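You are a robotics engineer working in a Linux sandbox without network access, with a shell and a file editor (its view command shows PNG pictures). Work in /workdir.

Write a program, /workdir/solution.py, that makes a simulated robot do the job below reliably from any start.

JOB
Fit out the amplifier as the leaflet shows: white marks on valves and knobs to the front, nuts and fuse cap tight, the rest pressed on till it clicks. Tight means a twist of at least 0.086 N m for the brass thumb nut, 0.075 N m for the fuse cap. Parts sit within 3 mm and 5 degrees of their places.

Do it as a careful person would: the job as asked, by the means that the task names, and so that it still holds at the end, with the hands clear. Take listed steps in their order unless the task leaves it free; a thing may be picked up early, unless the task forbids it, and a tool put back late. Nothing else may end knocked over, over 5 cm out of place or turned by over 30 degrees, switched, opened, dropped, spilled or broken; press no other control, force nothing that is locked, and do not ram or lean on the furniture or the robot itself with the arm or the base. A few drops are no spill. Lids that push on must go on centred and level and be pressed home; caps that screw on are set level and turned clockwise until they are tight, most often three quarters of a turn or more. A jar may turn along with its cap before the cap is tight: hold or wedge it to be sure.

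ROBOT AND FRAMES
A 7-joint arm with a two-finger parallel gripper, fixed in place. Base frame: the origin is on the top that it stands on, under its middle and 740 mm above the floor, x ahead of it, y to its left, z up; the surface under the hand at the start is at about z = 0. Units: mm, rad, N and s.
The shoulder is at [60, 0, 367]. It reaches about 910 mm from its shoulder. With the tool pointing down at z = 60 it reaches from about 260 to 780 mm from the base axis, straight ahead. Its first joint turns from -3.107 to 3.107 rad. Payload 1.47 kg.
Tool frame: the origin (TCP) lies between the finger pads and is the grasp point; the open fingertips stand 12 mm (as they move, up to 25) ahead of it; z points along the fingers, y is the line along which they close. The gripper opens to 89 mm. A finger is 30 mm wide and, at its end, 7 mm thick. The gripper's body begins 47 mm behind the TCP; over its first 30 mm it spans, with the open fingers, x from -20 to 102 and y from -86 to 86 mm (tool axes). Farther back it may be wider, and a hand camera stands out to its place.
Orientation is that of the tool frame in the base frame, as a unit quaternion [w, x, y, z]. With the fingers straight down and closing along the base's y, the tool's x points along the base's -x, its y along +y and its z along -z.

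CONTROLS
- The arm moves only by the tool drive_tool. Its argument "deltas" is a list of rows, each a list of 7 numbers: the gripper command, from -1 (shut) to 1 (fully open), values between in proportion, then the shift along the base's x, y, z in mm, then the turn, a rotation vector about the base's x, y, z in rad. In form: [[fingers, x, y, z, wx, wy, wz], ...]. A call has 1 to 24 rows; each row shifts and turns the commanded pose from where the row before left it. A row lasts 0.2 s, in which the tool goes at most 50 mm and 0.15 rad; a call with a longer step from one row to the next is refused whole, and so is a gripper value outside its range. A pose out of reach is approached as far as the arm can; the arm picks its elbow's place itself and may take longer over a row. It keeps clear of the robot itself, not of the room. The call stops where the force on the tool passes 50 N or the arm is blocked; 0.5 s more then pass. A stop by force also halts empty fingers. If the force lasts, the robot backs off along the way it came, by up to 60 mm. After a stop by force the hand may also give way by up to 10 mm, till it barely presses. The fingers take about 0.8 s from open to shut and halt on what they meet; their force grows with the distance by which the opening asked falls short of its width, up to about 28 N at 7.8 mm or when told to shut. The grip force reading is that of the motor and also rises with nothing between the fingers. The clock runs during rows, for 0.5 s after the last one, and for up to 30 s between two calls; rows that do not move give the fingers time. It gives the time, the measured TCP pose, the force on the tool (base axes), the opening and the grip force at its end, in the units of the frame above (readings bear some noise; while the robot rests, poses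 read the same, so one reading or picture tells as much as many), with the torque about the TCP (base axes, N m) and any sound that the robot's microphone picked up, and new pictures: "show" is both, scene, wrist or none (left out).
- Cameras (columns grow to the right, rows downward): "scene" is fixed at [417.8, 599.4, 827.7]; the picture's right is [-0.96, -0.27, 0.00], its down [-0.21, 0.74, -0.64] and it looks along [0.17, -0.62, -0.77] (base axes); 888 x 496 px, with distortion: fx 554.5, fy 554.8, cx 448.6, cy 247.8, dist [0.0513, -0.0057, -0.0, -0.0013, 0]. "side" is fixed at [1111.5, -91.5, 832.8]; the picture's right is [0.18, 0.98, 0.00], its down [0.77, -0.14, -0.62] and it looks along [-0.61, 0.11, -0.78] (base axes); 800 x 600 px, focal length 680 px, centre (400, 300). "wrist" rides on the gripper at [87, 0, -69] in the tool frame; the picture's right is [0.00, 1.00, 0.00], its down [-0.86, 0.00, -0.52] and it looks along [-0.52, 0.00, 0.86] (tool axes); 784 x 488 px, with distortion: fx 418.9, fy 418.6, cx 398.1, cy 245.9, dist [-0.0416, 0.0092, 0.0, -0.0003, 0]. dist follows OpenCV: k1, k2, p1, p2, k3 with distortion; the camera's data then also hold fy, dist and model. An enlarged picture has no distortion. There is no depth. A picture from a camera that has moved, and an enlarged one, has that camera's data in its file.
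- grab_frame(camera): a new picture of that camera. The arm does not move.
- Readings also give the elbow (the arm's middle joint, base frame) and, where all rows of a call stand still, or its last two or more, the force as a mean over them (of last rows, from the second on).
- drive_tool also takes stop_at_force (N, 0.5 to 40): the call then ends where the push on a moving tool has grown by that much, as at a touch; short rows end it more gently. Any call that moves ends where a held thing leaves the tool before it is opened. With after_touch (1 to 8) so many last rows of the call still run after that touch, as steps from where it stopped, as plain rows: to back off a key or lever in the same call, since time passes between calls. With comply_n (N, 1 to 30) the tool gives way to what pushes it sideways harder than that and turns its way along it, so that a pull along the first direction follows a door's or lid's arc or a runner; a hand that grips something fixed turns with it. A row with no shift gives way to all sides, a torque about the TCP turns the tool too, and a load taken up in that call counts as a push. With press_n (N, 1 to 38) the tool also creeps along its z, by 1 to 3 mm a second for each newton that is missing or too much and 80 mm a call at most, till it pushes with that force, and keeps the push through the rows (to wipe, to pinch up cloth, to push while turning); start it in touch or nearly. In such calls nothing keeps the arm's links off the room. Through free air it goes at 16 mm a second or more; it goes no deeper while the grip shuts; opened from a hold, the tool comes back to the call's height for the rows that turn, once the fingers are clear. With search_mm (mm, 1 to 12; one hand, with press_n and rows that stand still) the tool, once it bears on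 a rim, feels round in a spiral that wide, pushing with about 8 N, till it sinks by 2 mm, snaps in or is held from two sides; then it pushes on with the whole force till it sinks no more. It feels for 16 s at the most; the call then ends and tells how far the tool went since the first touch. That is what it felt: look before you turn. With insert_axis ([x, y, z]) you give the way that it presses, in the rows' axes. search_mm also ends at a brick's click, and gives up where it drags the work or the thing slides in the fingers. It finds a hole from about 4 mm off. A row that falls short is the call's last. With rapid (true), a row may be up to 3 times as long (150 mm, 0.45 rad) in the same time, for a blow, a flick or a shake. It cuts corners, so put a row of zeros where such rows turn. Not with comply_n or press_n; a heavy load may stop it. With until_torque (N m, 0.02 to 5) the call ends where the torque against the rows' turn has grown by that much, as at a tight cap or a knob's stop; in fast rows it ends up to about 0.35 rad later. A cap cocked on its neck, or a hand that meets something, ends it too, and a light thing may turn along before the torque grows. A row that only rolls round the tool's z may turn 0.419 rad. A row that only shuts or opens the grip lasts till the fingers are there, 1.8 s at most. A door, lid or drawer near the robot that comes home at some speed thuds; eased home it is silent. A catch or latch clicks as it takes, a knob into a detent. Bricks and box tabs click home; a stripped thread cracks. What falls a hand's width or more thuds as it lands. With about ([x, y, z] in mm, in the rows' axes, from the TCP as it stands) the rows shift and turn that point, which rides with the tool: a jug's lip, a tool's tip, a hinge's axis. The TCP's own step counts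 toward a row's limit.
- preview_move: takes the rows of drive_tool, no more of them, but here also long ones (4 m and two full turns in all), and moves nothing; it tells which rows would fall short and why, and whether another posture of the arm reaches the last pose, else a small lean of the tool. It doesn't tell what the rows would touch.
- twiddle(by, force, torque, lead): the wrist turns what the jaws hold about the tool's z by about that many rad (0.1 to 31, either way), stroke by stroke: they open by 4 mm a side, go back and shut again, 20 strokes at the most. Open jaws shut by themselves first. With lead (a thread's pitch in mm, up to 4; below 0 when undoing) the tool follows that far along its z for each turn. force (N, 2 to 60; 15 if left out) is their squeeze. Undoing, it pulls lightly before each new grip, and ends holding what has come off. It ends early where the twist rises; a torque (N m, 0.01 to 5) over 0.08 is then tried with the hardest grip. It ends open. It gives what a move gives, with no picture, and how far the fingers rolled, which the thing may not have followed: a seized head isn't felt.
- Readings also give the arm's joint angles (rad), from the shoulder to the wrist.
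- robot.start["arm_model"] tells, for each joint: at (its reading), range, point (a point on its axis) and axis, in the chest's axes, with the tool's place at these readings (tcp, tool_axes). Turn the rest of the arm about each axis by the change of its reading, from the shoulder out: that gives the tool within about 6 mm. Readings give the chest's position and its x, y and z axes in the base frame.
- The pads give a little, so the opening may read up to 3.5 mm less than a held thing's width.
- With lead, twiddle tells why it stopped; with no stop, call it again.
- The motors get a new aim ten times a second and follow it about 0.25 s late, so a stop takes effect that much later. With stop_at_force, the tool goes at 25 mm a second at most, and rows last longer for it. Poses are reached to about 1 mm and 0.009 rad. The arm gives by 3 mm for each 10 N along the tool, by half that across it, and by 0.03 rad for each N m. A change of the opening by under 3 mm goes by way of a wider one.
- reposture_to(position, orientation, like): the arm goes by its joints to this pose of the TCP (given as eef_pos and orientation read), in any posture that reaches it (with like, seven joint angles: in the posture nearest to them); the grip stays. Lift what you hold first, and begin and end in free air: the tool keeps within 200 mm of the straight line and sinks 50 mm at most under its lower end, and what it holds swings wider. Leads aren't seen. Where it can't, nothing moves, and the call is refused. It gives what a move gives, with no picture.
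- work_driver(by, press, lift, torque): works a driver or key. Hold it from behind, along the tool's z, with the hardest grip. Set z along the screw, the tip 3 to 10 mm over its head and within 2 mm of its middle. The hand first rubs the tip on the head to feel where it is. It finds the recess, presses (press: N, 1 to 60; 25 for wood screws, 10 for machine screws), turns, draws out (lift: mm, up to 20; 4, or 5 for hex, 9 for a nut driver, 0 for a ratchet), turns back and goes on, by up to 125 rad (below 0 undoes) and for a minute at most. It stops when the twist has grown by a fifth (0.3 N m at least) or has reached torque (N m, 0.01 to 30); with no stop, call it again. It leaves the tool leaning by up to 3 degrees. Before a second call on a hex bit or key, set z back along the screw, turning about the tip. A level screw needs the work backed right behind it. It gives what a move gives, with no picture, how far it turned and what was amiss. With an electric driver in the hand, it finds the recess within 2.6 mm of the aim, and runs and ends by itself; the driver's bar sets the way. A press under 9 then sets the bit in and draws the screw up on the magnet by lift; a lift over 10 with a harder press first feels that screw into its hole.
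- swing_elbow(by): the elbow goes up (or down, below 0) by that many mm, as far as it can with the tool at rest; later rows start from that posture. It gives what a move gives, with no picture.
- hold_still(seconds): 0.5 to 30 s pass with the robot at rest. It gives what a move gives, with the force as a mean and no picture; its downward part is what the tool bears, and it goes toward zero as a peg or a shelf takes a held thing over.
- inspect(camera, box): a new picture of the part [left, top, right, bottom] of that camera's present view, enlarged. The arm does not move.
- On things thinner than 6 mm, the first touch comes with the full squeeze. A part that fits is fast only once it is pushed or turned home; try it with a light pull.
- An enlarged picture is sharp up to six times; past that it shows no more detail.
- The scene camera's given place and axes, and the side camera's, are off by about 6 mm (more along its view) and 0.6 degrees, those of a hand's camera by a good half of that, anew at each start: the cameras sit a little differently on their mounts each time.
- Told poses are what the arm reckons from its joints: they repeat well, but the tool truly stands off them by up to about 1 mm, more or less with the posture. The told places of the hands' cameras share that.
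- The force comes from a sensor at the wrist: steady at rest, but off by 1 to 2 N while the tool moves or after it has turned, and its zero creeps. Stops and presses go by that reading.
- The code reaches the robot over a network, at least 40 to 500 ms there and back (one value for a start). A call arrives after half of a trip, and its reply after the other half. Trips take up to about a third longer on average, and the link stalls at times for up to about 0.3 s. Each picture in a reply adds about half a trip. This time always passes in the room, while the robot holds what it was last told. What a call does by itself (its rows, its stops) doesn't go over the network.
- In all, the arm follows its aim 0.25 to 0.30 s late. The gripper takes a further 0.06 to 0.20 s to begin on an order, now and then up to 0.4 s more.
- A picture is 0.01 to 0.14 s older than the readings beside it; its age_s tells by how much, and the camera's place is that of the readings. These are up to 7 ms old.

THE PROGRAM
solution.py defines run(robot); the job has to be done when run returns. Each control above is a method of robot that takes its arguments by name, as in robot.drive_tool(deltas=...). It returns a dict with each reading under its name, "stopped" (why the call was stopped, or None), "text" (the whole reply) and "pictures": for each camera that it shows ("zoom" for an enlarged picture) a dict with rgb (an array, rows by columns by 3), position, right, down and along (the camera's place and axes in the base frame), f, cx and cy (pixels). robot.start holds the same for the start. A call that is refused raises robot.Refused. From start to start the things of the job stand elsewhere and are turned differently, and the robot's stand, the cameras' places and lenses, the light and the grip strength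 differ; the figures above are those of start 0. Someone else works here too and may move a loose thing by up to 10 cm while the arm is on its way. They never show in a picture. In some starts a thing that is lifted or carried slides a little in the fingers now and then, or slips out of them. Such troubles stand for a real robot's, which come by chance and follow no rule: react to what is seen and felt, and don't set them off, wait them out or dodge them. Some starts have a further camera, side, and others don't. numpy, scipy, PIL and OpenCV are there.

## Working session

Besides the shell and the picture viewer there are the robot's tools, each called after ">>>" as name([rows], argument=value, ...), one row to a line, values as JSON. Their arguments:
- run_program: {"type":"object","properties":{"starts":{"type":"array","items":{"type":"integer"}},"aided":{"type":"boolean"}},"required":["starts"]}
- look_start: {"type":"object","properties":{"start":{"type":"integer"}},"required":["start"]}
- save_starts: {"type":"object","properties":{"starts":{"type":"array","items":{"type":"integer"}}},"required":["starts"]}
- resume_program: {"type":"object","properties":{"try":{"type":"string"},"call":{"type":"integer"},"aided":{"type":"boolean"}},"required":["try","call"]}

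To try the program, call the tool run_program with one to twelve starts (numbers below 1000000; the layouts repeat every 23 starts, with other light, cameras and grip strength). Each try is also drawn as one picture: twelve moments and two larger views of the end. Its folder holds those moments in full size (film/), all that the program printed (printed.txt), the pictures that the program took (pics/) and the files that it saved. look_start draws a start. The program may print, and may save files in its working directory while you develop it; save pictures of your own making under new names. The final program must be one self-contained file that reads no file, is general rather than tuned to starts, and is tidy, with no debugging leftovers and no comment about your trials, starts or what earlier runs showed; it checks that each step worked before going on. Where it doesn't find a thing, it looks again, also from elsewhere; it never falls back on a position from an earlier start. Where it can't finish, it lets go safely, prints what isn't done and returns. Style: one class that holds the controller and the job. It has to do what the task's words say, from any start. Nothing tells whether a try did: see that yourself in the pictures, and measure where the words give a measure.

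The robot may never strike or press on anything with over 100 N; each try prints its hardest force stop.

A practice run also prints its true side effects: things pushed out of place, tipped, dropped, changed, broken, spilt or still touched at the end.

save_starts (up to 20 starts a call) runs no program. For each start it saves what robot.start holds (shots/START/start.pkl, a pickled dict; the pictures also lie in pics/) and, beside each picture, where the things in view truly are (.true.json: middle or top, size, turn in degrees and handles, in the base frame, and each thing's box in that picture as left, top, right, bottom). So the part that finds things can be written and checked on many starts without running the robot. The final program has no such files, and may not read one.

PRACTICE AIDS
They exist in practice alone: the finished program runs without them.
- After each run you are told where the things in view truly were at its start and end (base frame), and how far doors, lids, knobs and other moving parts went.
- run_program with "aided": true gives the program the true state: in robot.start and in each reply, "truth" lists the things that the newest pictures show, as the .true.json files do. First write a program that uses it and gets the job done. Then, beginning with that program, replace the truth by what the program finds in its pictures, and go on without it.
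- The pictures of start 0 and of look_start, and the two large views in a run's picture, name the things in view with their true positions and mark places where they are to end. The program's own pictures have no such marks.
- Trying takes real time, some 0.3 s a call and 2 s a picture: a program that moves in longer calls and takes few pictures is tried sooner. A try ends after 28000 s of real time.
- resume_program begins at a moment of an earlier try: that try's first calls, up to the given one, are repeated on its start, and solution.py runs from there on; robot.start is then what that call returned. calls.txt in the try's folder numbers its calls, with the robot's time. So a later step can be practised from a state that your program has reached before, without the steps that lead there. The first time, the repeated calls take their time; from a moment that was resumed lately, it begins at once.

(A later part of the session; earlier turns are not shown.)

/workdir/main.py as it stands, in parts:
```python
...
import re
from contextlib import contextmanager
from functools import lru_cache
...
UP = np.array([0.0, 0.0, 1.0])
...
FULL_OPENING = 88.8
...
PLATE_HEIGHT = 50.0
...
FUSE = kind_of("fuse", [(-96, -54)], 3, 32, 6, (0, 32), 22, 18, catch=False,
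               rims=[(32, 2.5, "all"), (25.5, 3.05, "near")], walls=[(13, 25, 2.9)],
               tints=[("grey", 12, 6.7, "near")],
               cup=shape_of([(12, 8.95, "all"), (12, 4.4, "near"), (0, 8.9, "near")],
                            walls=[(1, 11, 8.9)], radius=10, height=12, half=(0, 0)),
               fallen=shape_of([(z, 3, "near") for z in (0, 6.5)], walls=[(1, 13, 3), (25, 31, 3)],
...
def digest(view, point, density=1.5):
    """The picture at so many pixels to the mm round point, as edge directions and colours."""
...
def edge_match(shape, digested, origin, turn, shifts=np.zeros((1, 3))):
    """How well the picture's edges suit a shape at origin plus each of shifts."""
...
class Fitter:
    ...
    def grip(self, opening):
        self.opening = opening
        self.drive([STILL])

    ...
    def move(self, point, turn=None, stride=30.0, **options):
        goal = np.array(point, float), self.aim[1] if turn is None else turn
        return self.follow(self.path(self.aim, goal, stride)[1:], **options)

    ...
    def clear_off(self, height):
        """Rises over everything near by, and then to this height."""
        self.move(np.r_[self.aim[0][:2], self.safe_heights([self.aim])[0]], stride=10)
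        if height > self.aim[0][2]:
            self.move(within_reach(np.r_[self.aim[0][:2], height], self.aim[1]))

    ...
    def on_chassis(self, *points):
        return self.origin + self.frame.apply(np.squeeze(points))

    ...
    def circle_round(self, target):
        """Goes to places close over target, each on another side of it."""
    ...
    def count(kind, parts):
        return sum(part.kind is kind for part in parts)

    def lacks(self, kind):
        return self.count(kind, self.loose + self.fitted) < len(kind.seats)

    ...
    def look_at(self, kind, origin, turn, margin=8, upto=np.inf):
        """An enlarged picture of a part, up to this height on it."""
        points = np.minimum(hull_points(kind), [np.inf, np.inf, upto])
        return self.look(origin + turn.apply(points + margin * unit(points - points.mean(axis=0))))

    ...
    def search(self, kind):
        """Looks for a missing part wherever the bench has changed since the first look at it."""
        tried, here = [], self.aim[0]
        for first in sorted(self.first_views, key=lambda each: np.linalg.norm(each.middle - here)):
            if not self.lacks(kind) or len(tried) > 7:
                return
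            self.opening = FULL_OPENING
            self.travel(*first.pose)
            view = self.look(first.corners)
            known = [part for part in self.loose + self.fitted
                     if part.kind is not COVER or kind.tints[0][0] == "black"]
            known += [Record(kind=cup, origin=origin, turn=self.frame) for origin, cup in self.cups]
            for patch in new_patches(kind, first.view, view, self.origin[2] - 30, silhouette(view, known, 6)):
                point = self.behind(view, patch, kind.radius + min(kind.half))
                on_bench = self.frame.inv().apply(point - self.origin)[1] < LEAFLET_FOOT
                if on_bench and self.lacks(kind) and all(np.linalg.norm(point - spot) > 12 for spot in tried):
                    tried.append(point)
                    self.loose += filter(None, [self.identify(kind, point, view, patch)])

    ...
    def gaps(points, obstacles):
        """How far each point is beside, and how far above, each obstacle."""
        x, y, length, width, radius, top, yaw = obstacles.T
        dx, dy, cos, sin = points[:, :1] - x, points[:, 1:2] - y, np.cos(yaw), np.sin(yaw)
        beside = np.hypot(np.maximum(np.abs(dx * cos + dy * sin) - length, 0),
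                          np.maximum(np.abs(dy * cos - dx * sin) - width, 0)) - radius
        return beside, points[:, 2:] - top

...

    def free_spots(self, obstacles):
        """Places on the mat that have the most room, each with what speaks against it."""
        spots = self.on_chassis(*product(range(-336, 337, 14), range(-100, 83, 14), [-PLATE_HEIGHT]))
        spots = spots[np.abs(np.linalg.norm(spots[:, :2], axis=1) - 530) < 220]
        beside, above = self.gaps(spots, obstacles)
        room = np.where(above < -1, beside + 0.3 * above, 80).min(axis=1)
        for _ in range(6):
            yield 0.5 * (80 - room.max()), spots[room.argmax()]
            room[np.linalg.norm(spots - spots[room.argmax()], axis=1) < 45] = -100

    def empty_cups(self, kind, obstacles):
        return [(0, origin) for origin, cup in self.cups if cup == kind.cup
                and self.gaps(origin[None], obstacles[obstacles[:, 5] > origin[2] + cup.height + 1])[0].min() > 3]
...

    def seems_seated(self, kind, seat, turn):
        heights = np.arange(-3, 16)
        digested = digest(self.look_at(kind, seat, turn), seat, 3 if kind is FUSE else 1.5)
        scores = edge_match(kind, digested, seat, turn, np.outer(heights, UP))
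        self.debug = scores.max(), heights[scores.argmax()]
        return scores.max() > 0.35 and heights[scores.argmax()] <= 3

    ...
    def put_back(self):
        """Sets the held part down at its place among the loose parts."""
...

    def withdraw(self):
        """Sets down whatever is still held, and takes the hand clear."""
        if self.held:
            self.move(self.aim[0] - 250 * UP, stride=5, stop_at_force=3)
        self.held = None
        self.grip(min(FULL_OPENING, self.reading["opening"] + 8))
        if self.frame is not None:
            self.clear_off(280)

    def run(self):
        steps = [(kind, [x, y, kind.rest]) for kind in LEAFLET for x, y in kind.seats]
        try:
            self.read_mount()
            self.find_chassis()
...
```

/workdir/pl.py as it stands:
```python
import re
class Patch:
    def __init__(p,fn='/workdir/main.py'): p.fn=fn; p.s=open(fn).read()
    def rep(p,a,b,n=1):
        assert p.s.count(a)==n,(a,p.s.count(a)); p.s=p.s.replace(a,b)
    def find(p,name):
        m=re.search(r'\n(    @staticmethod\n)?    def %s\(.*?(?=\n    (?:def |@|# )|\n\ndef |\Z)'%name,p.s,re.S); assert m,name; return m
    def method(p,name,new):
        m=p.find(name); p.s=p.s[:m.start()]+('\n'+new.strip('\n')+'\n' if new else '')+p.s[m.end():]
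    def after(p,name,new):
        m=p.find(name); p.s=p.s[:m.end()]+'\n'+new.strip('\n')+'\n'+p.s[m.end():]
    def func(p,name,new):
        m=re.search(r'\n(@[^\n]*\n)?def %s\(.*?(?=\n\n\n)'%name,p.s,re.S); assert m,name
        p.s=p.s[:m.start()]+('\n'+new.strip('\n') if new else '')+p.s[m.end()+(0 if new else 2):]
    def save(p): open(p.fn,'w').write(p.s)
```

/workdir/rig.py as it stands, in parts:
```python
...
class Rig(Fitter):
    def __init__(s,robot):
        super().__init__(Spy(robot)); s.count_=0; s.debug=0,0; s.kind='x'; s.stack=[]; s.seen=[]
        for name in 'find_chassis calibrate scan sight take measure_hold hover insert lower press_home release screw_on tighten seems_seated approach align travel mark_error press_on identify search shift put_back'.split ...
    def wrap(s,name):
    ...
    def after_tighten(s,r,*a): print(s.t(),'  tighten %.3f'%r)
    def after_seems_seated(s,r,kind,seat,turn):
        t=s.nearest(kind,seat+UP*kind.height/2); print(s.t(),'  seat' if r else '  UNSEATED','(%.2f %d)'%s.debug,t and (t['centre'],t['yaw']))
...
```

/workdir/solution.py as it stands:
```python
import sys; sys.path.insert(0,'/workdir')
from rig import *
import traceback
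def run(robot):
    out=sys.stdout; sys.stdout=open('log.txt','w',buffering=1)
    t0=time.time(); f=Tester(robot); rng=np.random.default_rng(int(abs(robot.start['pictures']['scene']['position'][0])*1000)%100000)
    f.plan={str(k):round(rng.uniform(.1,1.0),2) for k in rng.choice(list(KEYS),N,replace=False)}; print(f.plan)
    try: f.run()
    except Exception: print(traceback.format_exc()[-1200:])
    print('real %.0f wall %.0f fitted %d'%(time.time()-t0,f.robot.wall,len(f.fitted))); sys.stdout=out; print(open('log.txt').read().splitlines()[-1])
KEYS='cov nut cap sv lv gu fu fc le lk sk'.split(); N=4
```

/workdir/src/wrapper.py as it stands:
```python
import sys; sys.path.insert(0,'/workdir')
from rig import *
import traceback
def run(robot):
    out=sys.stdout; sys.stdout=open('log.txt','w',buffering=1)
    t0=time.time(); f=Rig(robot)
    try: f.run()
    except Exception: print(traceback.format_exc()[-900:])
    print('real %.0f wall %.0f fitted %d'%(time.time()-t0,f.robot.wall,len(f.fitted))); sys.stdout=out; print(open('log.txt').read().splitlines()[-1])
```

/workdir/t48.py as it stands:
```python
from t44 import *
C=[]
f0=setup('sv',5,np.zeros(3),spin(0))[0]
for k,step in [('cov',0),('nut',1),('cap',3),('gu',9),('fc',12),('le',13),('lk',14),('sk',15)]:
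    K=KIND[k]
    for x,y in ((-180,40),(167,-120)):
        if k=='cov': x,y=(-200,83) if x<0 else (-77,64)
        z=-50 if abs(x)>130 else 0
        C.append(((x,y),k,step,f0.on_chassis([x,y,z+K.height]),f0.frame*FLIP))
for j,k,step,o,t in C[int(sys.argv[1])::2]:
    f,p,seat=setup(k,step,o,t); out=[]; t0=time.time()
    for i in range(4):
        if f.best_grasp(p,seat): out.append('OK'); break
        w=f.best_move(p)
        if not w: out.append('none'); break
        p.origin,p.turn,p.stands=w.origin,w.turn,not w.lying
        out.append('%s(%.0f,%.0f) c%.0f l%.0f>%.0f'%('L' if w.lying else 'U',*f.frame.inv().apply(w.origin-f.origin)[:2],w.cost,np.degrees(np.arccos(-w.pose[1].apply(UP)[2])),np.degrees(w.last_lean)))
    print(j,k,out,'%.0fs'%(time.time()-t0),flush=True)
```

```bash
cd /workdir; grep -n -B3 -A1 "held up" runs/029_start4/log.txt | cut -c1-260; awk '$1>=866 && $1<=880' runs/029_start4/trace.txt | sed -e 's/  */ /g' | cut -c1-330
```

```text
182-[865 t2032] == valve guard [90. -0.  0.]
183-Trouble: no valve guard was found.
184-   TROUBLE [865 t2032] at [-89.01   0.43 218.36]
185:Trouble: the arm was held up on its way.
186-   TROUBLE [876 t2048] at [-60.52  23.85 155.96]
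187:Trouble: the arm was held up on its way.
188-   TROUBLE [879 t2052] at [-177.05   41.78  215.26]
866 t 2033.6 n 1 g 0.37 [0. 0. 0. 0. 0. 0.] {} p [563.8, -78.9, 279.7] F [0.0, -0.3, 0.1] M [0.04, 0.0, 0.0] op 60.9 0.1 el [162.2, -14.9, 645.9] drive_tool q [-0.134, 0.178, -0.017, 1.963, -0.005, 1.0, -0.059] []
867 t 2034.6 n 1 g 0.37 [ 0. 0. 0. 0. 0. -0.] {} p [563.8, -78.8, 279.7] F [0.0, 0.0, 0.1] M [0.0, 0.01, 0.0] op 60.9 0.0 el [162.2, -14.9, 645.9] drive_tool q [-0.134, 0.178, -0.017, 1.963, -0.005, 1.0, -0.059] []
868 scan/travel t 2036.6 n 6 g 1.00 [ 37.68 -86.25 7.93 -0.1 -0.53 -0.2 ] {} p [601.0, -165.7, 288.0] F [0.0, -0.4, 0.1] M [-0.01, 0.01, 0.0] op 88.7 0.1 el [138.0, -21.0, 654.1] drive_tool q [-0.209, 0.096, -0.086, 2.279, 0.045, 0.227, -0.038] []
870 scan/travel t 2038.3 n 3 g 1.00 [-23.83 -82.11 -0.19 -0. -0. -0.15] {} p [577.7, -246.6, 286.5] F [0.2, -0.3, 0.4] M [0.01, 0.03, -0.01] op 88.7 0.1 el [142.1, -32.8, 651.0] drive_tool q [-0.29, 0.124, -0.152, 2.251, 0.075, 0.229, -0.058] []
872 scan/travel t 2040.7 n 6 g 1.00 [ 49.9 163.9 0.56 -0. -0. 0.3 ] {} p [627.1, -84.3, 287.4] F [0.1, -0.4, 0.5] M [-0.01, 0.05, -0.01] op 88.7 0.1 el [146.0, -12.0, 652.0] drive_tool q [-0.113, 0.119, -0.033, 2.255, -0.016, 0.225, 0.012] []
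874 search/travel t 2045.5 n 3 g 1.00 [-25.89 -81.26 0.11 0. -0. -0.15] {} p [601.1, -165.2, 288.0] F [0.0, -0.4, 1.1] M [0.02, 0.07, 0.0] op 88.7 0.1 el [138.0, -21.1, 653.9] drive_tool q [-0.199, 0.096, -0.096, 2.283, 0.028, 0.218, -0.023] []
876 search/identify/travel t 2047.7 n 5 g 1.00 [-79.66 84.43 -82.67 0.1 0.43 0.12] {} p [526.6, -75.1, 217.0] F [0.0, 7.3, 16.6] M [0.71, -0.33, 0.15] op 89.9 2.7 el [138.0, -11.9, 653.9] drive_tool q [-0.136, 0.093, -0.03, 2.313, 0.04, 0.613, -0.033] []
877 t 2048.7 n 1 g 1.00 [0. 0. 0. 0. 0. 0.] {} p [526.7, -74.8, 216.1] F [-0.2, 7.0, 17.1] M [0.78, -0.31, 0.16] op 89.9 2.5 el [139.0, -12.9, 653.9] drive_tool q [-0.138, 0.096, -0.028, 2.311, 0.049, 0.614, -0.044] []
878 t 2049.7 n 1 g 1.00 [0. 0. 0. 0. 0. 0.] {} p [526.7, -74.8, 216.0] F [0.0, 6.9, 16.8] M [0.77, -0.29, 0.18] op 89.9 2.2 el [139.0, -12.9, 653.9] drive_tool q [-0.138, 0.096, -0.028, 2.311, 0.049, 0.616, -0.044] []
879 scan/travel t 2051.5 n 5 g 1.00 [ 74.73 -90.03 71.13 -0.12 -0.4 -0.14] {} p [596.3, -170.2, 276.3] F [0.0, -0.2, -0.1] M [-0.03, 0.0, -0.02] op 88.7 0.1 el [142.1, -22.0, 652.1] drive_tool q [-0.192, 0.113, -0.113, 2.283, -0.021, 0.227, 0.026] []
880 t 2052.4 n 1 g 1.00 [0. 0. 0. 0. 0. 0.] {} p [596.2, -170.3, 276.8] F [0.3, -0.5, 0.2] M [0.03, 0.05, 0.01] op 88.7 0.0 el [142.1, -22.0, 652.1] drive_tool q [-0.192, 0.112, -0.115, 2.285, -0.023, 0.225, 0.028] []
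```

```bash
cd /workdir; cat > p3.py <<'E'
from pl import *
p=Patch()
p.method('free_spots','''
    def free_spots(self, obstacles):
        """Places on the mat that have room and lie away from its edges, each with its cost."""
        places = np.array(list(product(range(-336, 337, 14), range(-100, 83, 14), [-PLATE_HEIGHT])))
        spots = self.on_chassis(*places)
        beside, above = self.gaps(spots, obstacles)
        costs = (0.5 * (60 - np.where(above < -1, beside + 0.3 * above, 60).min(axis=1))
                 + 0.1 * np.abs(places[:, 1] + 20) + 0.05 * np.abs(np.linalg.norm(spots[:, :2], axis=1) - 500))
        for _ in range(8):
            yield costs.min(), spots[costs.argmin()]
            costs[np.linalg.norm(spots - spots[costs.argmin()], axis=1) < 45] = 1000
''')
p.method('seems_seated','''
    def seat_match(self, kind, seat, turn):
        """How well the picture shows a part over its seat, and how high over it."""
        heights = np.arange(-3, 16)
        digested = digest(self.look_at(kind, seat, turn), seat, 3 if kind is FUSE else 1.5)
        scores = edge_match(kind, digested, seat, turn, np.outer(heights, UP))
        return scores.max(), heights[scores.argmax()]

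    def seems_seated(self, kind, seat, turn):
        score, height = self.seat_match(kind, seat, turn)
        return score > 0.35 and height <= 3
''')
p.after('identify','''
    def search_seat(self, kind):
        """Looks whether a missing part has fallen onto its own seat."""
        seat = self.on_chassis([*kind.seats[self.count(kind, self.fitted)], kind.rest])
        matches = [self.seat_match(kind, seat, self.frame) for _ in islice(self.circle_round(seat), 2)]
        scores, heights = np.array(matches + [(1, 0)] * (not matches)).T
        if matches and scores.min() > 0.42 and np.ptp(heights) < 4:
            self.loose.append(Record(kind=kind, origin=seat + max(0, heights.mean()) * UP, turn=self.frame,
                                     score=scores.mean(), stands=True, mark_seen=False))
''')
p.rep('''        scores, heights = np.array(matches + [(1, 0)] * (not matches)).T
        if matches and scores.min()''','''        scores, heights = np.array(matches or [(0, 0)]).T
        if scores.min()''')
p.rep('''        tried, here = [], self.aim[0]
''','''        tried, here = [], self.aim[0]
        if kind in self.fallen and self.lacks(kind):
            self.search_seat(kind)
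''')
p.method('withdraw','''
    def withdraw(self):
        """Sets down whatever is still held, and takes the hand clear."""
        if self.held:
            with suppress(RuntimeError):
                self.put_back()
        if self.held:
            self.move(self.aim[0] - 250 * UP, stride=5, stop_at_force=3)
        self.held = None
        self.grip(min(FULL_OPENING, self.reading["opening"] + 8))
        if self.frame is not None:
            self.clear_off(280)
''')
p.rep('from contextlib import contextmanager','from contextlib import contextmanager, suppress')
p.save()
p=Patch('/workdir/rig.py')
p.rep("tighten seems_seated approach","tighten seems_seated seat_match approach")
p.rep('''    def after_seems_seated(''','''    def after_seat_match(s,r,*a):
        s.debug=r
        if 'search' in s.stack: print('   seat match %.2f %d'%r)
    def after_seems_seated(''')
p.save()
E
python3 p3.py; grep -n "kind in self.fallen\|in self.fallen" main.py; (timeout 550 python3 t48.py 0 > o0.txt 2>&1 &  timeout 550 python3 t48.py 1 > o1.txt 2>&1; wait); cat o0.txt o1.txt; cp src/wrapper.py solution.py
```

```text
1044:        if kind in self.fallen and not kind.cup:
1092:        if kind in self.fallen and self.lacks(kind):
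(-200, 83) cov ['L(316,-112) c546 l22>67', 'U(336,-100) c101 l22>68', 'OK'] 8s
(-180, 40) nut ['L(329,-98) c785 l60>-30', 'U(336,-100) c202 l22>68', 'OK'] 2s
(-180, 40) cap ['L(319,-117) c597 l30>60', 'U(336,-100) c98 l15>75', 'OK'] 20s
(-180, 40) gu ['L(317,-67) c614 l60>-30', 'U(-336,-30) c88 l15>75', 'OK'] 3s
(-180, 40) fc ['L(342,-54) c592 l22>68', 'U(336,-44) c122 l22>67', 'OK'] 7s
(-180, 40) le ['L(340,-50) c690 l22>68', 'U(336,-44) c213 l22>67', 'OK'] 4s
/workdir/t48.py:17: RuntimeWarning: invalid value encountered in arccos
  out.append('%s(%.0f,%.0f) c%.0f l%.0f>%.0f'%('L' if w.lying else 'U',*f.frame.inv().apply(w.origin-f.origin)[:2],w.cost,np.degrees(np.arccos(-w.pose[1].apply(UP)[2])),np.degrees(w.last_lean)))
(-180, 40) lk ['L(327,-49) c582 l30>60', 'L(329,-37) c488 lnan>-0', 'U(336,-44) c82 l30>60', 'OK'] 19s
(-180, 40) sk ['L(328,-49) c635 l22>68', 'L(330,-50) c518 lnan>0', 'U(336,-44) c162 l23>67', 'OK'] 18s
(-77, 64) cov ['L(316,-112) c535 l53>-38', 'U(336,-100) c101 l22>67', 'OK'] 9s
(167, -120) nut ['L(329,-98) c737 l60>-30', 'U(336,-100) c202 l22>67', 'OK'] 2s
(167, -120) cap ['L(319,-117) c569 l52>-38', 'U(336,-100) c98 l15>75', 'OK'] 25s
(167, -120) gu ['L(317,-67) c579 l60>-30', 'U(-336,-30) c88 l15>75', 'OK'] 3s
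(167, -120) fc ['L(342,-54) c593 l22>67', 'U(336,-44) c122 l22>68', 'OK'] 8s
(167, -120) le ['L(340,-50) c690 l23>67', 'U(336,-44) c213 l22>68', 'OK'] 5s
(167, -120) lk ['L(327,-49) c547 l68>-22', 'L(341,-35) c488 l0>0', 'U(336,-44) c82 l30>60', 'OK'] 22s
(167, -120) sk ['L(341,-52) c597 l75>-15', 'U(336,-44) c160 l22>67', 'OK'] 10s
```

>>> run_program(starts=[100,101,102,103,104,105,106,107,108,109,110,111], aided=true)

```text
start 100: the program ran to its end; ended at 2073 s after 1273 calls; force stops 0; side effects: none; picture: runs/030_start100/film.png
truly, at the start (base frame, mm): transformer cover middle [583.0, -215.0, 36.0], turned 138.0 degrees; long fuse middle [711.0, -74.0, 28.0], turned 135.0 degrees; brass thumb nut middle [640.0, -279.0, 19.0], turned 135.0 degrees; blue can capacitor middle [297.0, 64.0, 36.0], turned 135.0 degrees; small valve middle [636.0, -148.0, 53.0], turned 170.0 degrees; large valve middle [687.0, -199.0, 64.0], turned 114.0 degrees; valve guard middle [750.0, -254.0, 50.0], turned 135.0 degrees; brass thumb nut middle [679.0, -318.0, 19.0], turned 135.0 degrees; blue can capacitor middle [244.0, 117.0, 36.0], turned 135.0 degrees; small valve middle [368.0, 120.0, 53.0], turned 85.0 degrees; large valve middle [317.0, 171.0, 64.0], turned 165.0 degrees; valve guard middle [262.0, 233.0, 50.0], turned 135.0 degrees; fuse cap middle [757.0, -120.0, 24.0], turned 135.0 degrees; red lamp lens middle [803.0, -166.0, 20.0], turned 135.0 degrees; large volume knob middle [435.0, 202.0, 22.0], turned 175.0 degrees; small input knob middle [382.0, 255.0, 21.0], turned 110.0 degrees
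truly, at the end (base frame, mm): transformer cover middle [458.0, -59.0, 86.0], turned 135.0 degrees; long fuse middle [605.0, -56.0, 78.0], turned 150.0 degrees; brass thumb nut middle [472.0, -75.0, 116.0], turned -140.0 degrees; blue can capacitor middle [393.0, 5.0, 86.0], turned 85.0 degrees; small valve middle [523.0, -37.0, 103.0], turned 135.0 degrees; large valve middle [564.0, -79.0, 114.0], turned 135.0 degrees; valve guard middle [564.0, -79.0, 100.0], turned -115.0 degrees; brass thumb nut middle [441.0, -43.0, 116.0], turned -149.0 degrees; blue can capacitor middle [520.0, -123.0, 86.0], turned 5.0 degrees; small valve middle [479.0, 7.0, 103.0], turned 135.0 degrees; large valve middle [437.0, 49.0, 114.0], turned 136.0 degrees; valve guard middle [437.0, 49.0, 100.0], turned 175.0 degrees; fuse cap middle [757.0, -120.0, 24.0], turned 135.0 degrees; red lamp lens middle [803.0, -166.0, 20.0], turned 135.0 degrees; large volume knob middle [435.0, 202.0, 22.0], turned 175.0 degrees; small input knob middle [382.0, 255.0, 21.0], turned 110.0 degrees
/workdir/rig.py:58: RuntimeWarning: invalid value encountered in arccos
  l=lambda R:np.degrees(np.arccos(-R.apply(UP)[2]))
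real 2568 wall 45 fitted 11

start 101: the program ran to its end; ended at 1264 s after 888 calls; force stops 0; side effects: none; picture: runs/030_start101/film.png
truly, at the start (base frame, mm): transformer cover middle [583.0, -215.0, 36.0], turned 138.0 degrees; long fuse middle [711.0, -74.0, 28.0], turned 135.0 degrees; brass thumb nut middle [640.0, -279.0, 19.0], turned 135.0 degrees; blue can capacitor middle [297.0, 64.0, 36.0], turned 135.0 degrees; small valve middle [636.0, -148.0, 53.0], turned 170.0 degrees; large valve middle [687.0, -199.0, 64.0], turned 114.0 degrees; valve guard middle [750.0, -254.0, 50.0], turned 135.0 degrees; brass thumb nut middle [679.0, -318.0, 19.0], turned 135.0 degrees; blue can capacitor middle [244.0, 117.0, 36.0], turned 135.0 degrees; small valve middle [368.0, 120.0, 53.0], turned 85.0 degrees; large valve middle [317.0, 171.0, 64.0], turned 165.0 degrees; valve guard middle [262.0, 233.0, 50.0], turned 135.0 degrees; fuse cap middle [757.0, -120.0, 24.0], turned 135.0 degrees; red lamp lens middle [803.0, -166.0, 20.0], turned 135.0 degrees; large volume knob middle [435.0, 202.0, 22.0], turned 175.0 degrees; small input knob middle [382.0, 255.0, 21.0], turned 110.0 degrees
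truly, at the end (base frame, mm): transformer cover middle [457.0, -58.0, 86.0], turned 135.0 degrees; long fuse middle [607.0, -45.0, 78.0], turned 135.0 degrees; brass thumb nut middle [472.0, -74.0, 116.0], turned -139.0 degrees; blue can capacitor middle [521.0, -122.0, 86.0], turned 125.0 degrees; small valve middle [523.0, -37.0, 103.0], turned 135.0 degrees; large valve middle [564.0, -79.0, 114.0], turned 135.0 degrees; valve guard middle [564.0, -79.0, 100.0], turned 145.0 degrees; brass thumb nut middle [441.0, -43.0, 116.0], turned -149.0 degrees; blue can capacitor middle [393.0, 5.0, 86.0], turned -4.0 degrees; small valve middle [479.0, 7.0, 103.0], turned 135.0 degrees; large valve middle [437.0, 49.0, 114.0], turned 136.0 degrees; valve guard middle [437.0, 49.0, 100.0], turned 85.0 degrees; fuse cap middle [607.0, -45.0, 86.0], turned 154.0 degrees; red lamp lens middle [783.0, -162.0, 20.0], turned 130.0 degrees; large volume knob middle [435.0, 202.0, 22.0], turned 175.0 degrees; small input knob middle [382.0, 255.0, 21.0], turned 110.0 degrees
real 1985 wall 41 fitted 13

start 102: the program ran to its end; ended at 1030 s after 809 calls; force stops 0; side effects: none; picture: runs/030_start102/film.png
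truly, at the start (base frame, mm): transformer cover middle [583.0, -215.0, 36.0], turned 138.0 degrees; long fuse middle [711.0, -74.0, 28.0], turned 135.0 degrees; brass thumb nut middle [640.0, -279.0, 19.0], turned 135.0 degrees; blue can capacitor middle [297.0, 64.0, 36.0], turned 135.0 degrees; small valve middle [636.0, -148.0, 53.0], turned 170.0 degrees; large valve middle [687.0, -199.0, 64.0], turned 114.0 degrees; valve guard middle [750.0, -254.0, 50.0], turned 135.0 degrees; brass thumb nut middle [679.0, -318.0, 19.0], turned 135.0 degrees; blue can capacitor middle [244.0, 117.0, 36.0], turned 135.0 degrees; small valve middle [368.0, 120.0, 53.0], turned 85.0 degrees; large valve middle [317.0, 171.0, 64.0], turned 165.0 degrees; valve guard middle [262.0, 233.0, 50.0], turned 135.0 degrees; fuse cap middle [757.0, -120.0, 24.0], turned 135.0 degrees; red lamp lens middle [803.0, -166.0, 20.0], turned 135.0 degrees; large volume knob middle [435.0, 202.0, 22.0], turned 175.0 degrees; small input knob middle [382.0, 255.0, 21.0], turned 110.0 degrees
truly, at the end (base frame, mm): transformer cover middle [457.0, -60.0, 86.0], turned 135.0 degrees; long fuse middle [607.0, -45.0, 78.0], turned 117.0 degrees; brass thumb nut middle [472.0, -75.0, 116.0], turned -138.0 degrees; blue can capacitor middle [520.0, -123.0, 86.0], turned 165.0 degrees; small valve middle [522.0, -37.0, 103.0], turned 135.0 degrees; large valve middle [564.0, -79.0, 114.0], turned 135.0 degrees; valve guard middle [564.0, -79.0, 100.0], turned -115.0 degrees; brass thumb nut middle [441.0, -44.0, 116.0], turned -170.0 degrees; blue can capacitor middle [393.0, 4.0, 86.0], turned 5.0 degrees; small valve middle [479.0, 6.0, 103.0], turned 135.0 degrees; large valve middle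 [437.0, 48.0, 114.0], turned 136.0 degrees; valve guard middle [437.0, 48.0, 100.0], turned 85.0 degrees; fuse cap middle [607.0, -45.0, 86.0], turned 155.0 degrees; red lamp lens middle [576.0, -14.0, 70.0], turned 32.0 degrees; large volume knob middle [539.0, 23.0, 75.0], turned 135.0 degrees; small input knob middle [489.0, 72.0, 74.0], turned 135.0 degrees
real 1615 wall 29 fitted 16

start 103: the program ran to its end; ended at 1533 s after 1124 calls; force stops 0; side effects: none; picture: runs/030_start103/film.png
truly, at the start (base frame, mm): transformer cover middle [583.0, -215.0, 36.0], turned 138.0 degrees; long fuse middle [711.0, -74.0, 28.0], turned 135.0 degrees; brass thumb nut middle [640.0, -279.0, 19.0], turned 135.0 degrees; blue can capacitor middle [297.0, 64.0, 36.0], turned 135.0 degrees; small valve middle [636.0, -148.0, 53.0], turned 170.0 degrees; large valve middle [687.0, -199.0, 64.0], turned 114.0 degrees; valve guard middle [750.0, -254.0, 50.0], turned 135.0 degrees; brass thumb nut middle [679.0, -318.0, 19.0], turned 135.0 degrees; blue can capacitor middle [244.0, 117.0, 36.0], turned 135.0 degrees; small valve middle [368.0, 120.0, 53.0], turned 85.0 degrees; large valve middle [317.0, 171.0, 64.0], turned 165.0 degrees; valve guard middle [262.0, 233.0, 50.0], turned 135.0 degrees; fuse cap middle [757.0, -120.0, 24.0], turned 135.0 degrees; red lamp lens middle [803.0, -166.0, 20.0], turned 135.0 degrees; large volume knob middle [435.0, 202.0, 22.0], turned 175.0 degrees; small input knob middle [382.0, 255.0, 21.0], turned 110.0 degrees
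truly, at the end (base frame, mm): transformer cover middle [458.0, -59.0, 86.0], turned 135.0 degrees; long fuse middle [607.0, -45.0, 78.0], turned 133.0 degrees; brass thumb nut middle [472.0, -75.0, 116.0], turned -136.0 degrees; blue can capacitor middle [393.0, 5.0, 86.0], turned 101.0 degrees; small valve middle [523.0, -37.0, 103.0], turned 135.0 degrees; large valve middle [564.0, -79.0, 114.0], turned 135.0 degrees; valve guard middle [564.0, -79.0, 100.0], turned 145.0 degrees; brass thumb nut middle [441.0, -44.0, 116.0], turned 118.0 degrees; blue can capacitor middle [520.0, -123.0, 87.0], turned 4.0 degrees; small valve middle [479.0, 7.0, 103.0], turned 136.0 degrees; large valve middle [437.0, 48.0, 114.0], turned 136.0 degrees; valve guard middle [437.0, 48.0, 100.0], turned -175.0 degrees; fuse cap middle [607.0, -45.0, 86.0], turned 148.0 degrees; red lamp lens middle [576.0, -14.0, 70.0], turned 33.0 degrees; large volume knob middle [539.0, 23.0, 75.0], turned 135.0 degrees; small input knob middle [489.0, 72.0, 74.0], turned 135.0 degrees
real 2408 wall 42 fitted 16

start 104: the program ran to its end; ended at 1069 s after 866 calls; force stops 0; side effects: none; picture: runs/030_start104/film.png
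truly, at the start (base frame, mm): transformer cover middle [583.0, -215.0, 36.0], turned 138.0 degrees; long fuse middle [711.0, -74.0, 28.0], turned 135.0 degrees; brass thumb nut middle [640.0, -279.0, 19.0], turned 135.0 degrees; blue can capacitor middle [297.0, 64.0, 36.0], turned 135.0 degrees; small valve middle [636.0, -148.0, 53.0], turned 170.0 degrees; large valve middle [687.0, -199.0, 64.0], turned 114.0 degrees; valve guard middle [750.0, -254.0, 50.0], turned 135.0 degrees; brass thumb nut middle [679.0, -318.0, 19.0], turned 135.0 degrees; blue can capacitor middle [244.0, 117.0, 36.0], turned 135.0 degrees; small valve middle [368.0, 120.0, 53.0], turned 85.0 degrees; large valve middle [317.0, 171.0, 64.0], turned 165.0 degrees; valve guard middle [262.0, 233.0, 50.0], turned 135.0 degrees; fuse cap middle [757.0, -120.0, 24.0], turned 135.0 degrees; red lamp lens middle [803.0, -166.0, 20.0], turned 135.0 degrees; large volume knob middle [435.0, 202.0, 22.0], turned 175.0 degrees; small input knob middle [382.0, 255.0, 21.0], turned 110.0 degrees
truly, at the end (base frame, mm): transformer cover middle [457.0, -59.0, 86.0], turned 135.0 degrees; long fuse middle [607.0, -45.0, 78.0], turned 135.0 degrees; brass thumb nut middle [472.0, -75.0, 116.0], turned -133.0 degrees; blue can capacitor middle [521.0, -123.0, 86.0], turned 125.0 degrees; small valve middle [523.0, -37.0, 103.0], turned 135.0 degrees; large valve middle [564.0, -79.0, 114.0], turned 135.0 degrees; valve guard middle [564.0, -79.0, 100.0], turned -115.0 degrees; brass thumb nut middle [441.0, -44.0, 116.0], turned -149.0 degrees; blue can capacitor middle [393.0, 4.0, 86.0], turned 5.0 degrees; small valve middle [479.0, 6.0, 103.0], turned 135.0 degrees; large valve middle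 [437.0, 48.0, 114.0], turned 135.0 degrees; valve guard middle [437.0, 48.0, 100.0], turned -175.0 degrees; fuse cap middle [607.0, -45.0, 86.0], turned 155.0 degrees; red lamp lens middle [576.0, -14.0, 70.0], turned 34.0 degrees; large volume knob middle [539.0, 23.0, 75.0], turned 135.0 degrees; small input knob middle [489.0, 72.0, 74.0], turned 135.0 degrees
real 1697 wall 61 fitted 16

start 105: the program ran to its end; ended at 1094 s after 776 calls; force stops 0; side effects: none; picture: runs/030_start105/film.png
truly, at the start (base frame, mm): transformer cover middle [583.0, -215.0, 36.0], turned 138.0 degrees; long fuse middle [711.0, -74.0, 28.0], turned 135.0 degrees; brass thumb nut middle [640.0, -279.0, 19.0], turned 135.0 degrees; blue can capacitor middle [297.0, 64.0, 36.0], turned 135.0 degrees; small valve middle [636.0, -148.0, 53.0], turned 170.0 degrees; large valve middle [687.0, -199.0, 64.0], turned 114.0 degrees; valve guard middle [750.0, -254.0, 50.0], turned 135.0 degrees; brass thumb nut middle [679.0, -318.0, 19.0], turned 135.0 degrees; blue can capacitor middle [244.0, 117.0, 36.0], turned 135.0 degrees; small valve middle [368.0, 120.0, 53.0], turned 85.0 degrees; large valve middle [317.0, 171.0, 64.0], turned 165.0 degrees; valve guard middle [262.0, 233.0, 50.0], turned 135.0 degrees; fuse cap middle [757.0, -120.0, 24.0], turned 135.0 degrees; red lamp lens middle [803.0, -166.0, 20.0], turned 135.0 degrees; large volume knob middle [435.0, 202.0, 22.0], turned 175.0 degrees; small input knob middle [382.0, 255.0, 21.0], turned 110.0 degrees
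truly, at the end (base frame, mm): transformer cover middle [457.0, -59.0, 86.0], turned 135.0 degrees; long fuse middle [607.0, -44.0, 78.0], turned 135.0 degrees; brass thumb nut middle [472.0, -75.0, 116.0], turned -138.0 degrees; blue can capacitor middle [520.0, -123.0, 86.0], turned 125.0 degrees; small valve middle [522.0, -37.0, 103.0], turned 135.0 degrees; large valve middle [564.0, -79.0, 114.0], turned 134.0 degrees; valve guard middle [564.0, -79.0, 100.0], turned -115.0 degrees; brass thumb nut middle [441.0, -43.0, 116.0], turned -149.0 degrees; blue can capacitor middle [393.0, 5.0, 86.0], turned 5.0 degrees; small valve middle [479.0, 7.0, 103.0], turned 135.0 degrees; large valve middle [437.0, 48.0, 114.0], turned 136.0 degrees; valve guard middle [437.0, 48.0, 100.0], turned -175.0 degrees; fuse cap middle [607.0, -45.0, 86.0], turned 155.0 degrees; red lamp lens middle [575.0, -14.0, 70.0], turned 33.0 degrees; large volume knob middle [539.0, 23.0, 75.0], turned 135.0 degrees; small input knob middle [489.0, 73.0, 74.0], turned 136.0 degrees
real 1638 wall 47 fitted 16

start 106: the program ran to its end; ended at 1008 s after 715 calls; force stops 0; side effects: none; picture: runs/030_start106/film.png
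truly, at the start (base frame, mm): transformer cover middle [583.0, -216.0, 36.0], turned 138.0 degrees; long fuse middle [711.0, -74.0, 28.0], turned 135.0 degrees; brass thumb nut middle [640.0, -279.0, 19.0], turned 135.0 degrees; blue can capacitor middle [297.0, 64.0, 36.0], turned 135.0 degrees; small valve middle [636.0, -148.0, 53.0], turned 170.0 degrees; large valve middle [687.0, -199.0, 64.0], turned 114.0 degrees; valve guard middle [750.0, -255.0, 50.0], turned 135.0 degrees; brass thumb nut middle [679.0, -318.0, 19.0], turned 135.0 degrees; blue can capacitor middle [244.0, 117.0, 36.0], turned 135.0 degrees; small valve middle [368.0, 120.0, 53.0], turned 85.0 degrees; large valve middle [317.0, 171.0, 64.0], turned 165.0 degrees; valve guard middle [262.0, 233.0, 50.0], turned 135.0 degrees; fuse cap middle [757.0, -120.0, 24.0], turned 135.0 degrees; red lamp lens middle [803.0, -166.0, 20.0], turned 135.0 degrees; large volume knob middle [435.0, 202.0, 22.0], turned 175.0 degrees; small input knob middle [382.0, 255.0, 21.0], turned 110.0 degrees
truly, at the end (base frame, mm): transformer cover middle [458.0, -60.0, 86.0], turned 135.0 degrees; long fuse middle [607.0, -45.0, 78.0], turned 125.0 degrees; brass thumb nut middle [473.0, -75.0, 116.0], turned -142.0 degrees; blue can capacitor middle [521.0, -123.0, 86.0], turned 175.0 degrees; small valve middle [523.0, -38.0, 103.0], turned 135.0 degrees; large valve middle [564.0, -79.0, 114.0], turned 135.0 degrees; valve guard middle [564.0, -79.0, 100.0], turned -115.0 degrees; brass thumb nut middle [441.0, -44.0, 116.0], turned -159.0 degrees; blue can capacitor middle [393.0, 4.0, 86.0], turned 5.0 degrees; small valve middle [479.0, 6.0, 103.0], turned 135.0 degrees; large valve middle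 [437.0, 48.0, 114.0], turned 135.0 degrees; valve guard middle [437.0, 48.0, 100.0], turned -175.0 degrees; fuse cap middle [607.0, -45.0, 86.0], turned 156.0 degrees; red lamp lens middle [576.0, -14.0, 70.0], turned 45.0 degrees; large volume knob middle [539.0, 22.0, 75.0], turned 135.0 degrees; small input knob middle [489.0, 72.0, 74.0], turned 135.0 degrees
real 1478 wall 33 fitted 16

start 107: the program ran to its end; ended at 964 s after 738 calls; force stops 0; side effects: none; picture: runs/030_start107/film.png
truly, at the start (base frame, mm): transformer cover middle [583.0, -215.0, 36.0], turned 138.0 degrees; long fuse middle [711.0, -74.0, 28.0], turned 135.0 degrees; brass thumb nut middle [640.0, -279.0, 19.0], turned 135.0 degrees; blue can capacitor middle [297.0, 64.0, 36.0], turned 135.0 degrees; small valve middle [636.0, -148.0, 53.0], turned 170.0 degrees; large valve middle [687.0, -199.0, 64.0], turned 114.0 degrees; valve guard middle [750.0, -254.0, 50.0], turned 135.0 degrees; brass thumb nut middle [679.0, -318.0, 19.0], turned 135.0 degrees; blue can capacitor middle [244.0, 117.0, 36.0], turned 135.0 degrees; small valve middle [368.0, 120.0, 53.0], turned 85.0 degrees; large valve middle [317.0, 171.0, 64.0], turned 165.0 degrees; valve guard middle [262.0, 233.0, 50.0], turned 135.0 degrees; fuse cap middle [757.0, -120.0, 24.0], turned 135.0 degrees; red lamp lens middle [803.0, -166.0, 20.0], turned 135.0 degrees; large volume knob middle [435.0, 202.0, 22.0], turned 175.0 degrees; small input knob middle [382.0, 255.0, 21.0], turned 110.0 degrees
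truly, at the end (base frame, mm): transformer cover middle [457.0, -59.0, 86.0], turned 135.0 degrees; long fuse middle [607.0, -45.0, 78.0], turned 135.0 degrees; brass thumb nut middle [472.0, -75.0, 116.0], turned -138.0 degrees; blue can capacitor middle [520.0, -123.0, 86.0], turned 125.0 degrees; small valve middle [523.0, -37.0, 103.0], turned 135.0 degrees; large valve middle [564.0, -79.0, 114.0], turned 135.0 degrees; valve guard middle [564.0, -79.0, 100.0], turned -115.0 degrees; brass thumb nut middle [441.0, -44.0, 116.0], turned -150.0 degrees; blue can capacitor middle [393.0, 4.0, 86.0], turned 5.0 degrees; small valve middle [479.0, 7.0, 103.0], turned 135.0 degrees; large valve middle [437.0, 48.0, 114.0], turned 135.0 degrees; valve guard middle [437.0, 48.0, 100.0], turned 85.0 degrees; fuse cap middle [607.0, -45.0, 86.0], turned 157.0 degrees; red lamp lens middle [576.0, -14.0, 70.0], turned 34.0 degrees; large volume knob middle [539.0, 23.0, 75.0], turned 135.0 degrees; small input knob middle [489.0, 72.0, 74.0], turned 137.0 degrees
real 1452 wall 57 fitted 16

start 108: the program ran to its end; ended at 1294 s after 836 calls; force stops 0; side effects: none; picture: runs/030_start108/film.png
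truly, at the start (base frame, mm): transformer cover middle [583.0, -215.0, 36.0], turned 138.0 degrees; long fuse middle [711.0, -74.0, 28.0], turned 135.0 degrees; brass thumb nut middle [640.0, -279.0, 19.0], turned 135.0 degrees; blue can capacitor middle [297.0, 64.0, 36.0], turned 135.0 degrees; small valve middle [636.0, -148.0, 53.0], turned 170.0 degrees; large valve middle [687.0, -199.0, 64.0], turned 114.0 degrees; valve guard middle [750.0, -254.0, 50.0], turned 135.0 degrees; brass thumb nut middle [679.0, -318.0, 19.0], turned 135.0 degrees; blue can capacitor middle [244.0, 117.0, 36.0], turned 135.0 degrees; small valve middle [368.0, 120.0, 53.0], turned 85.0 degrees; large valve middle [317.0, 171.0, 64.0], turned 165.0 degrees; valve guard middle [262.0, 233.0, 50.0], turned 135.0 degrees; fuse cap middle [757.0, -120.0, 24.0], turned 135.0 degrees; red lamp lens middle [803.0, -166.0, 20.0], turned 135.0 degrees; large volume knob middle [435.0, 202.0, 22.0], turned 175.0 degrees; small input knob middle [382.0, 255.0, 21.0], turned 110.0 degrees
truly, at the end (base frame, mm): transformer cover middle [457.0, -59.0, 86.0], turned 135.0 degrees; long fuse middle [607.0, -45.0, 78.0], turned 135.0 degrees; brass thumb nut middle [472.0, -75.0, 116.0], turned -141.0 degrees; blue can capacitor middle [520.0, -123.0, 86.0], turned 125.0 degrees; small valve middle [522.0, -37.0, 103.0], turned 135.0 degrees; large valve middle [564.0, -79.0, 114.0], turned 135.0 degrees; valve guard middle [564.0, -79.0, 100.0], turned -115.0 degrees; brass thumb nut middle [441.0, -44.0, 116.0], turned -152.0 degrees; blue can capacitor middle [393.0, 4.0, 86.0], turned 5.0 degrees; small valve middle [479.0, 7.0, 103.0], turned 135.0 degrees; large valve middle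 [437.0, 48.0, 114.0], turned 135.0 degrees; valve guard middle [437.0, 48.0, 100.0], turned -175.0 degrees; fuse cap middle [607.0, -45.0, 86.0], turned 155.0 degrees; red lamp lens middle [575.0, -14.0, 70.0], turned 45.0 degrees; large volume knob middle [539.0, 23.0, 75.0], turned 135.0 degrees; small input knob middle [489.0, 72.0, 74.0], turned 135.0 degrees
real 1837 wall 57 fitted 16

start 109: the program ran to its end; ended at 1113 s after 799 calls; force stops 0; side effects: none; picture: runs/030_start109/film.png
truly, at the start (base frame, mm): transformer cover middle [583.0, -215.0, 36.0], turned 138.0 degrees; long fuse middle [711.0, -74.0, 28.0], turned 135.0 degrees; brass thumb nut middle [640.0, -279.0, 19.0], turned 135.0 degrees; blue can capacitor middle [297.0, 64.0, 36.0], turned 135.0 degrees; small valve middle [636.0, -148.0, 53.0], turned 170.0 degrees; large valve middle [687.0, -199.0, 64.0], turned 114.0 degrees; valve guard middle [750.0, -254.0, 50.0], turned 135.0 degrees; brass thumb nut middle [679.0, -318.0, 19.0], turned 135.0 degrees; blue can capacitor middle [244.0, 117.0, 36.0], turned 135.0 degrees; small valve middle [368.0, 120.0, 53.0], turned 85.0 degrees; large valve middle [317.0, 171.0, 64.0], turned 165.0 degrees; valve guard middle [262.0, 233.0, 50.0], turned 135.0 degrees; fuse cap middle [757.0, -120.0, 24.0], turned 135.0 degrees; red lamp lens middle [803.0, -166.0, 20.0], turned 135.0 degrees; large volume knob middle [435.0, 202.0, 22.0], turned 175.0 degrees; small input knob middle [382.0, 255.0, 21.0], turned 110.0 degrees
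truly, at the end (base frame, mm): transformer cover middle [457.0, -58.0, 86.0], turned 135.0 degrees; long fuse middle [606.0, -45.0, 78.0], turned 135.0 degrees; brass thumb nut middle [472.0, -75.0, 116.0], turned -140.0 degrees; blue can capacitor middle [520.0, -123.0, 86.0], turned 115.0 degrees; small valve middle [522.0, -37.0, 103.0], turned 135.0 degrees; large valve middle [564.0, -79.0, 114.0], turned 135.0 degrees; valve guard middle [564.0, -79.0, 100.0], turned 145.0 degrees; brass thumb nut middle [441.0, -43.0, 116.0], turned -148.0 degrees; blue can capacitor middle [393.0, 4.0, 86.0], turned 7.0 degrees; small valve middle [479.0, 7.0, 103.0], turned 135.0 degrees; large valve middle [437.0, 48.0, 114.0], turned 135.0 degrees; valve guard middle [437.0, 48.0, 100.0], turned 95.0 degrees; fuse cap middle [607.0, -45.0, 86.0], turned 155.0 degrees; red lamp lens middle [575.0, -14.0, 70.0], turned 33.0 degrees; large volume knob middle [539.0, 23.0, 75.0], turned 135.0 degrees; small input knob middle [489.0, 73.0, 74.0], turned 135.0 degrees
real 1660 wall 40 fitted 16

start 110: the program ran to its end; ended at 1191 s after 855 calls; force stops 0; side effects: none; picture: runs/030_start110/film.png
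truly, at the start (base frame, mm): transformer cover middle [583.0, -215.0, 36.0], turned 138.0 degrees; long fuse middle [711.0, -74.0, 28.0], turned 135.0 degrees; brass thumb nut middle [640.0, -279.0, 19.0], turned 135.0 degrees; blue can capacitor middle [297.0, 64.0, 36.0], turned 135.0 degrees; small valve middle [636.0, -148.0, 53.0], turned 170.0 degrees; large valve middle [687.0, -199.0, 64.0], turned 114.0 degrees; valve guard middle [750.0, -254.0, 50.0], turned 135.0 degrees; brass thumb nut middle [679.0, -318.0, 19.0], turned 135.0 degrees; blue can capacitor middle [244.0, 117.0, 36.0], turned 135.0 degrees; small valve middle [368.0, 120.0, 53.0], turned 85.0 degrees; large valve middle [317.0, 171.0, 64.0], turned 165.0 degrees; valve guard middle [262.0, 233.0, 50.0], turned 135.0 degrees; fuse cap middle [757.0, -120.0, 24.0], turned 135.0 degrees; red lamp lens middle [803.0, -166.0, 20.0], turned 135.0 degrees; large volume knob middle [435.0, 202.0, 22.0], turned 175.0 degrees; small input knob middle [382.0, 255.0, 21.0], turned 110.0 degrees
truly, at the end (base frame, mm): transformer cover middle [458.0, -59.0, 86.0], turned 135.0 degrees; long fuse middle [607.0, -45.0, 78.0], turned 135.0 degrees; brass thumb nut middle [472.0, -75.0, 116.0], turned -139.0 degrees; blue can capacitor middle [521.0, -122.0, 86.0], turned 125.0 degrees; small valve middle [522.0, -37.0, 103.0], turned 135.0 degrees; large valve middle [564.0, -79.0, 114.0], turned 134.0 degrees; valve guard middle [564.0, -79.0, 100.0], turned 156.0 degrees; brass thumb nut middle [441.0, -43.0, 116.0], turned -156.0 degrees; blue can capacitor middle [393.0, 5.0, 86.0], turned -5.0 degrees; small valve middle [479.0, 7.0, 103.0], turned 135.0 degrees; large valve middle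 [437.0, 48.0, 114.0], turned 136.0 degrees; valve guard middle [437.0, 48.0, 100.0], turned -172.0 degrees; fuse cap middle [607.0, -45.0, 86.0], turned 155.0 degrees; red lamp lens middle [575.0, -14.0, 70.0], turned 35.0 degrees; large volume knob middle [539.0, 23.0, 75.0], turned 135.0 degrees; small input knob middle [489.0, 73.0, 74.0], turned 136.0 degrees
real 1756 wall 30 fitted 16

start 111: the program ran to its end; ended at 1191 s after 894 calls; force stops 0; side effects: none; picture: runs/030_start111/film.png
truly, at the start (base frame, mm): transformer cover middle [583.0, -215.0, 36.0], turned 138.0 degrees; long fuse middle [711.0, -74.0, 28.0], turned 135.0 degrees; brass thumb nut middle [640.0, -279.0, 19.0], turned 135.0 degrees; blue can capacitor middle [297.0, 64.0, 36.0], turned 135.0 degrees; small valve middle [636.0, -148.0, 53.0], turned 170.0 degrees; large valve middle [687.0, -199.0, 64.0], turned 114.0 degrees; valve guard middle [750.0, -254.0, 50.0], turned 135.0 degrees; brass thumb nut middle [679.0, -318.0, 19.0], turned 135.0 degrees; blue can capacitor middle [244.0, 117.0, 36.0], turned 135.0 degrees; small valve middle [368.0, 120.0, 53.0], turned 85.0 degrees; large valve middle [317.0, 171.0, 64.0], turned 165.0 degrees; valve guard middle [262.0, 233.0, 50.0], turned 135.0 degrees; fuse cap middle [757.0, -120.0, 24.0], turned 135.0 degrees; red lamp lens middle [803.0, -166.0, 20.0], turned 135.0 degrees; large volume knob middle [435.0, 202.0, 22.0], turned 175.0 degrees; small input knob middle [382.0, 255.0, 21.0], turned 110.0 degrees
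truly, at the end (base frame, mm): transformer cover middle [457.0, -58.0, 86.0], turned 135.0 degrees; long fuse middle [607.0, -45.0, 78.0], turned 135.0 degrees; brass thumb nut middle [441.0, -44.0, 116.0], turned 173.0 degrees; blue can capacitor middle [521.0, -123.0, 86.0], turned 125.0 degrees; small valve middle [523.0, -37.0, 103.0], turned 135.0 degrees; large valve middle [565.0, -79.0, 114.0], turned 135.0 degrees; valve guard middle [565.0, -79.0, 100.0], turned 146.0 degrees; brass thumb nut middle [473.0, -75.0, 116.0], turned -159.0 degrees; blue can capacitor middle [393.0, 4.0, 86.0], turned 5.0 degrees; small valve middle [479.0, 7.0, 103.0], turned 135.0 degrees; large valve middle [437.0, 48.0, 114.0], turned 136.0 degrees; valve guard middle [437.0, 48.0, 100.0], turned -175.0 degrees; fuse cap middle [607.0, -45.0, 86.0], turned 167.0 degrees; red lamp lens middle [576.0, -14.0, 70.0], turned 32.0 degrees; large volume knob middle [539.0, 23.0, 75.0], turned 135.0 degrees; small input knob middle [489.0, 72.0, 74.0], turned 135.0 degrees
real 1822 wall 33 fitted 16
```

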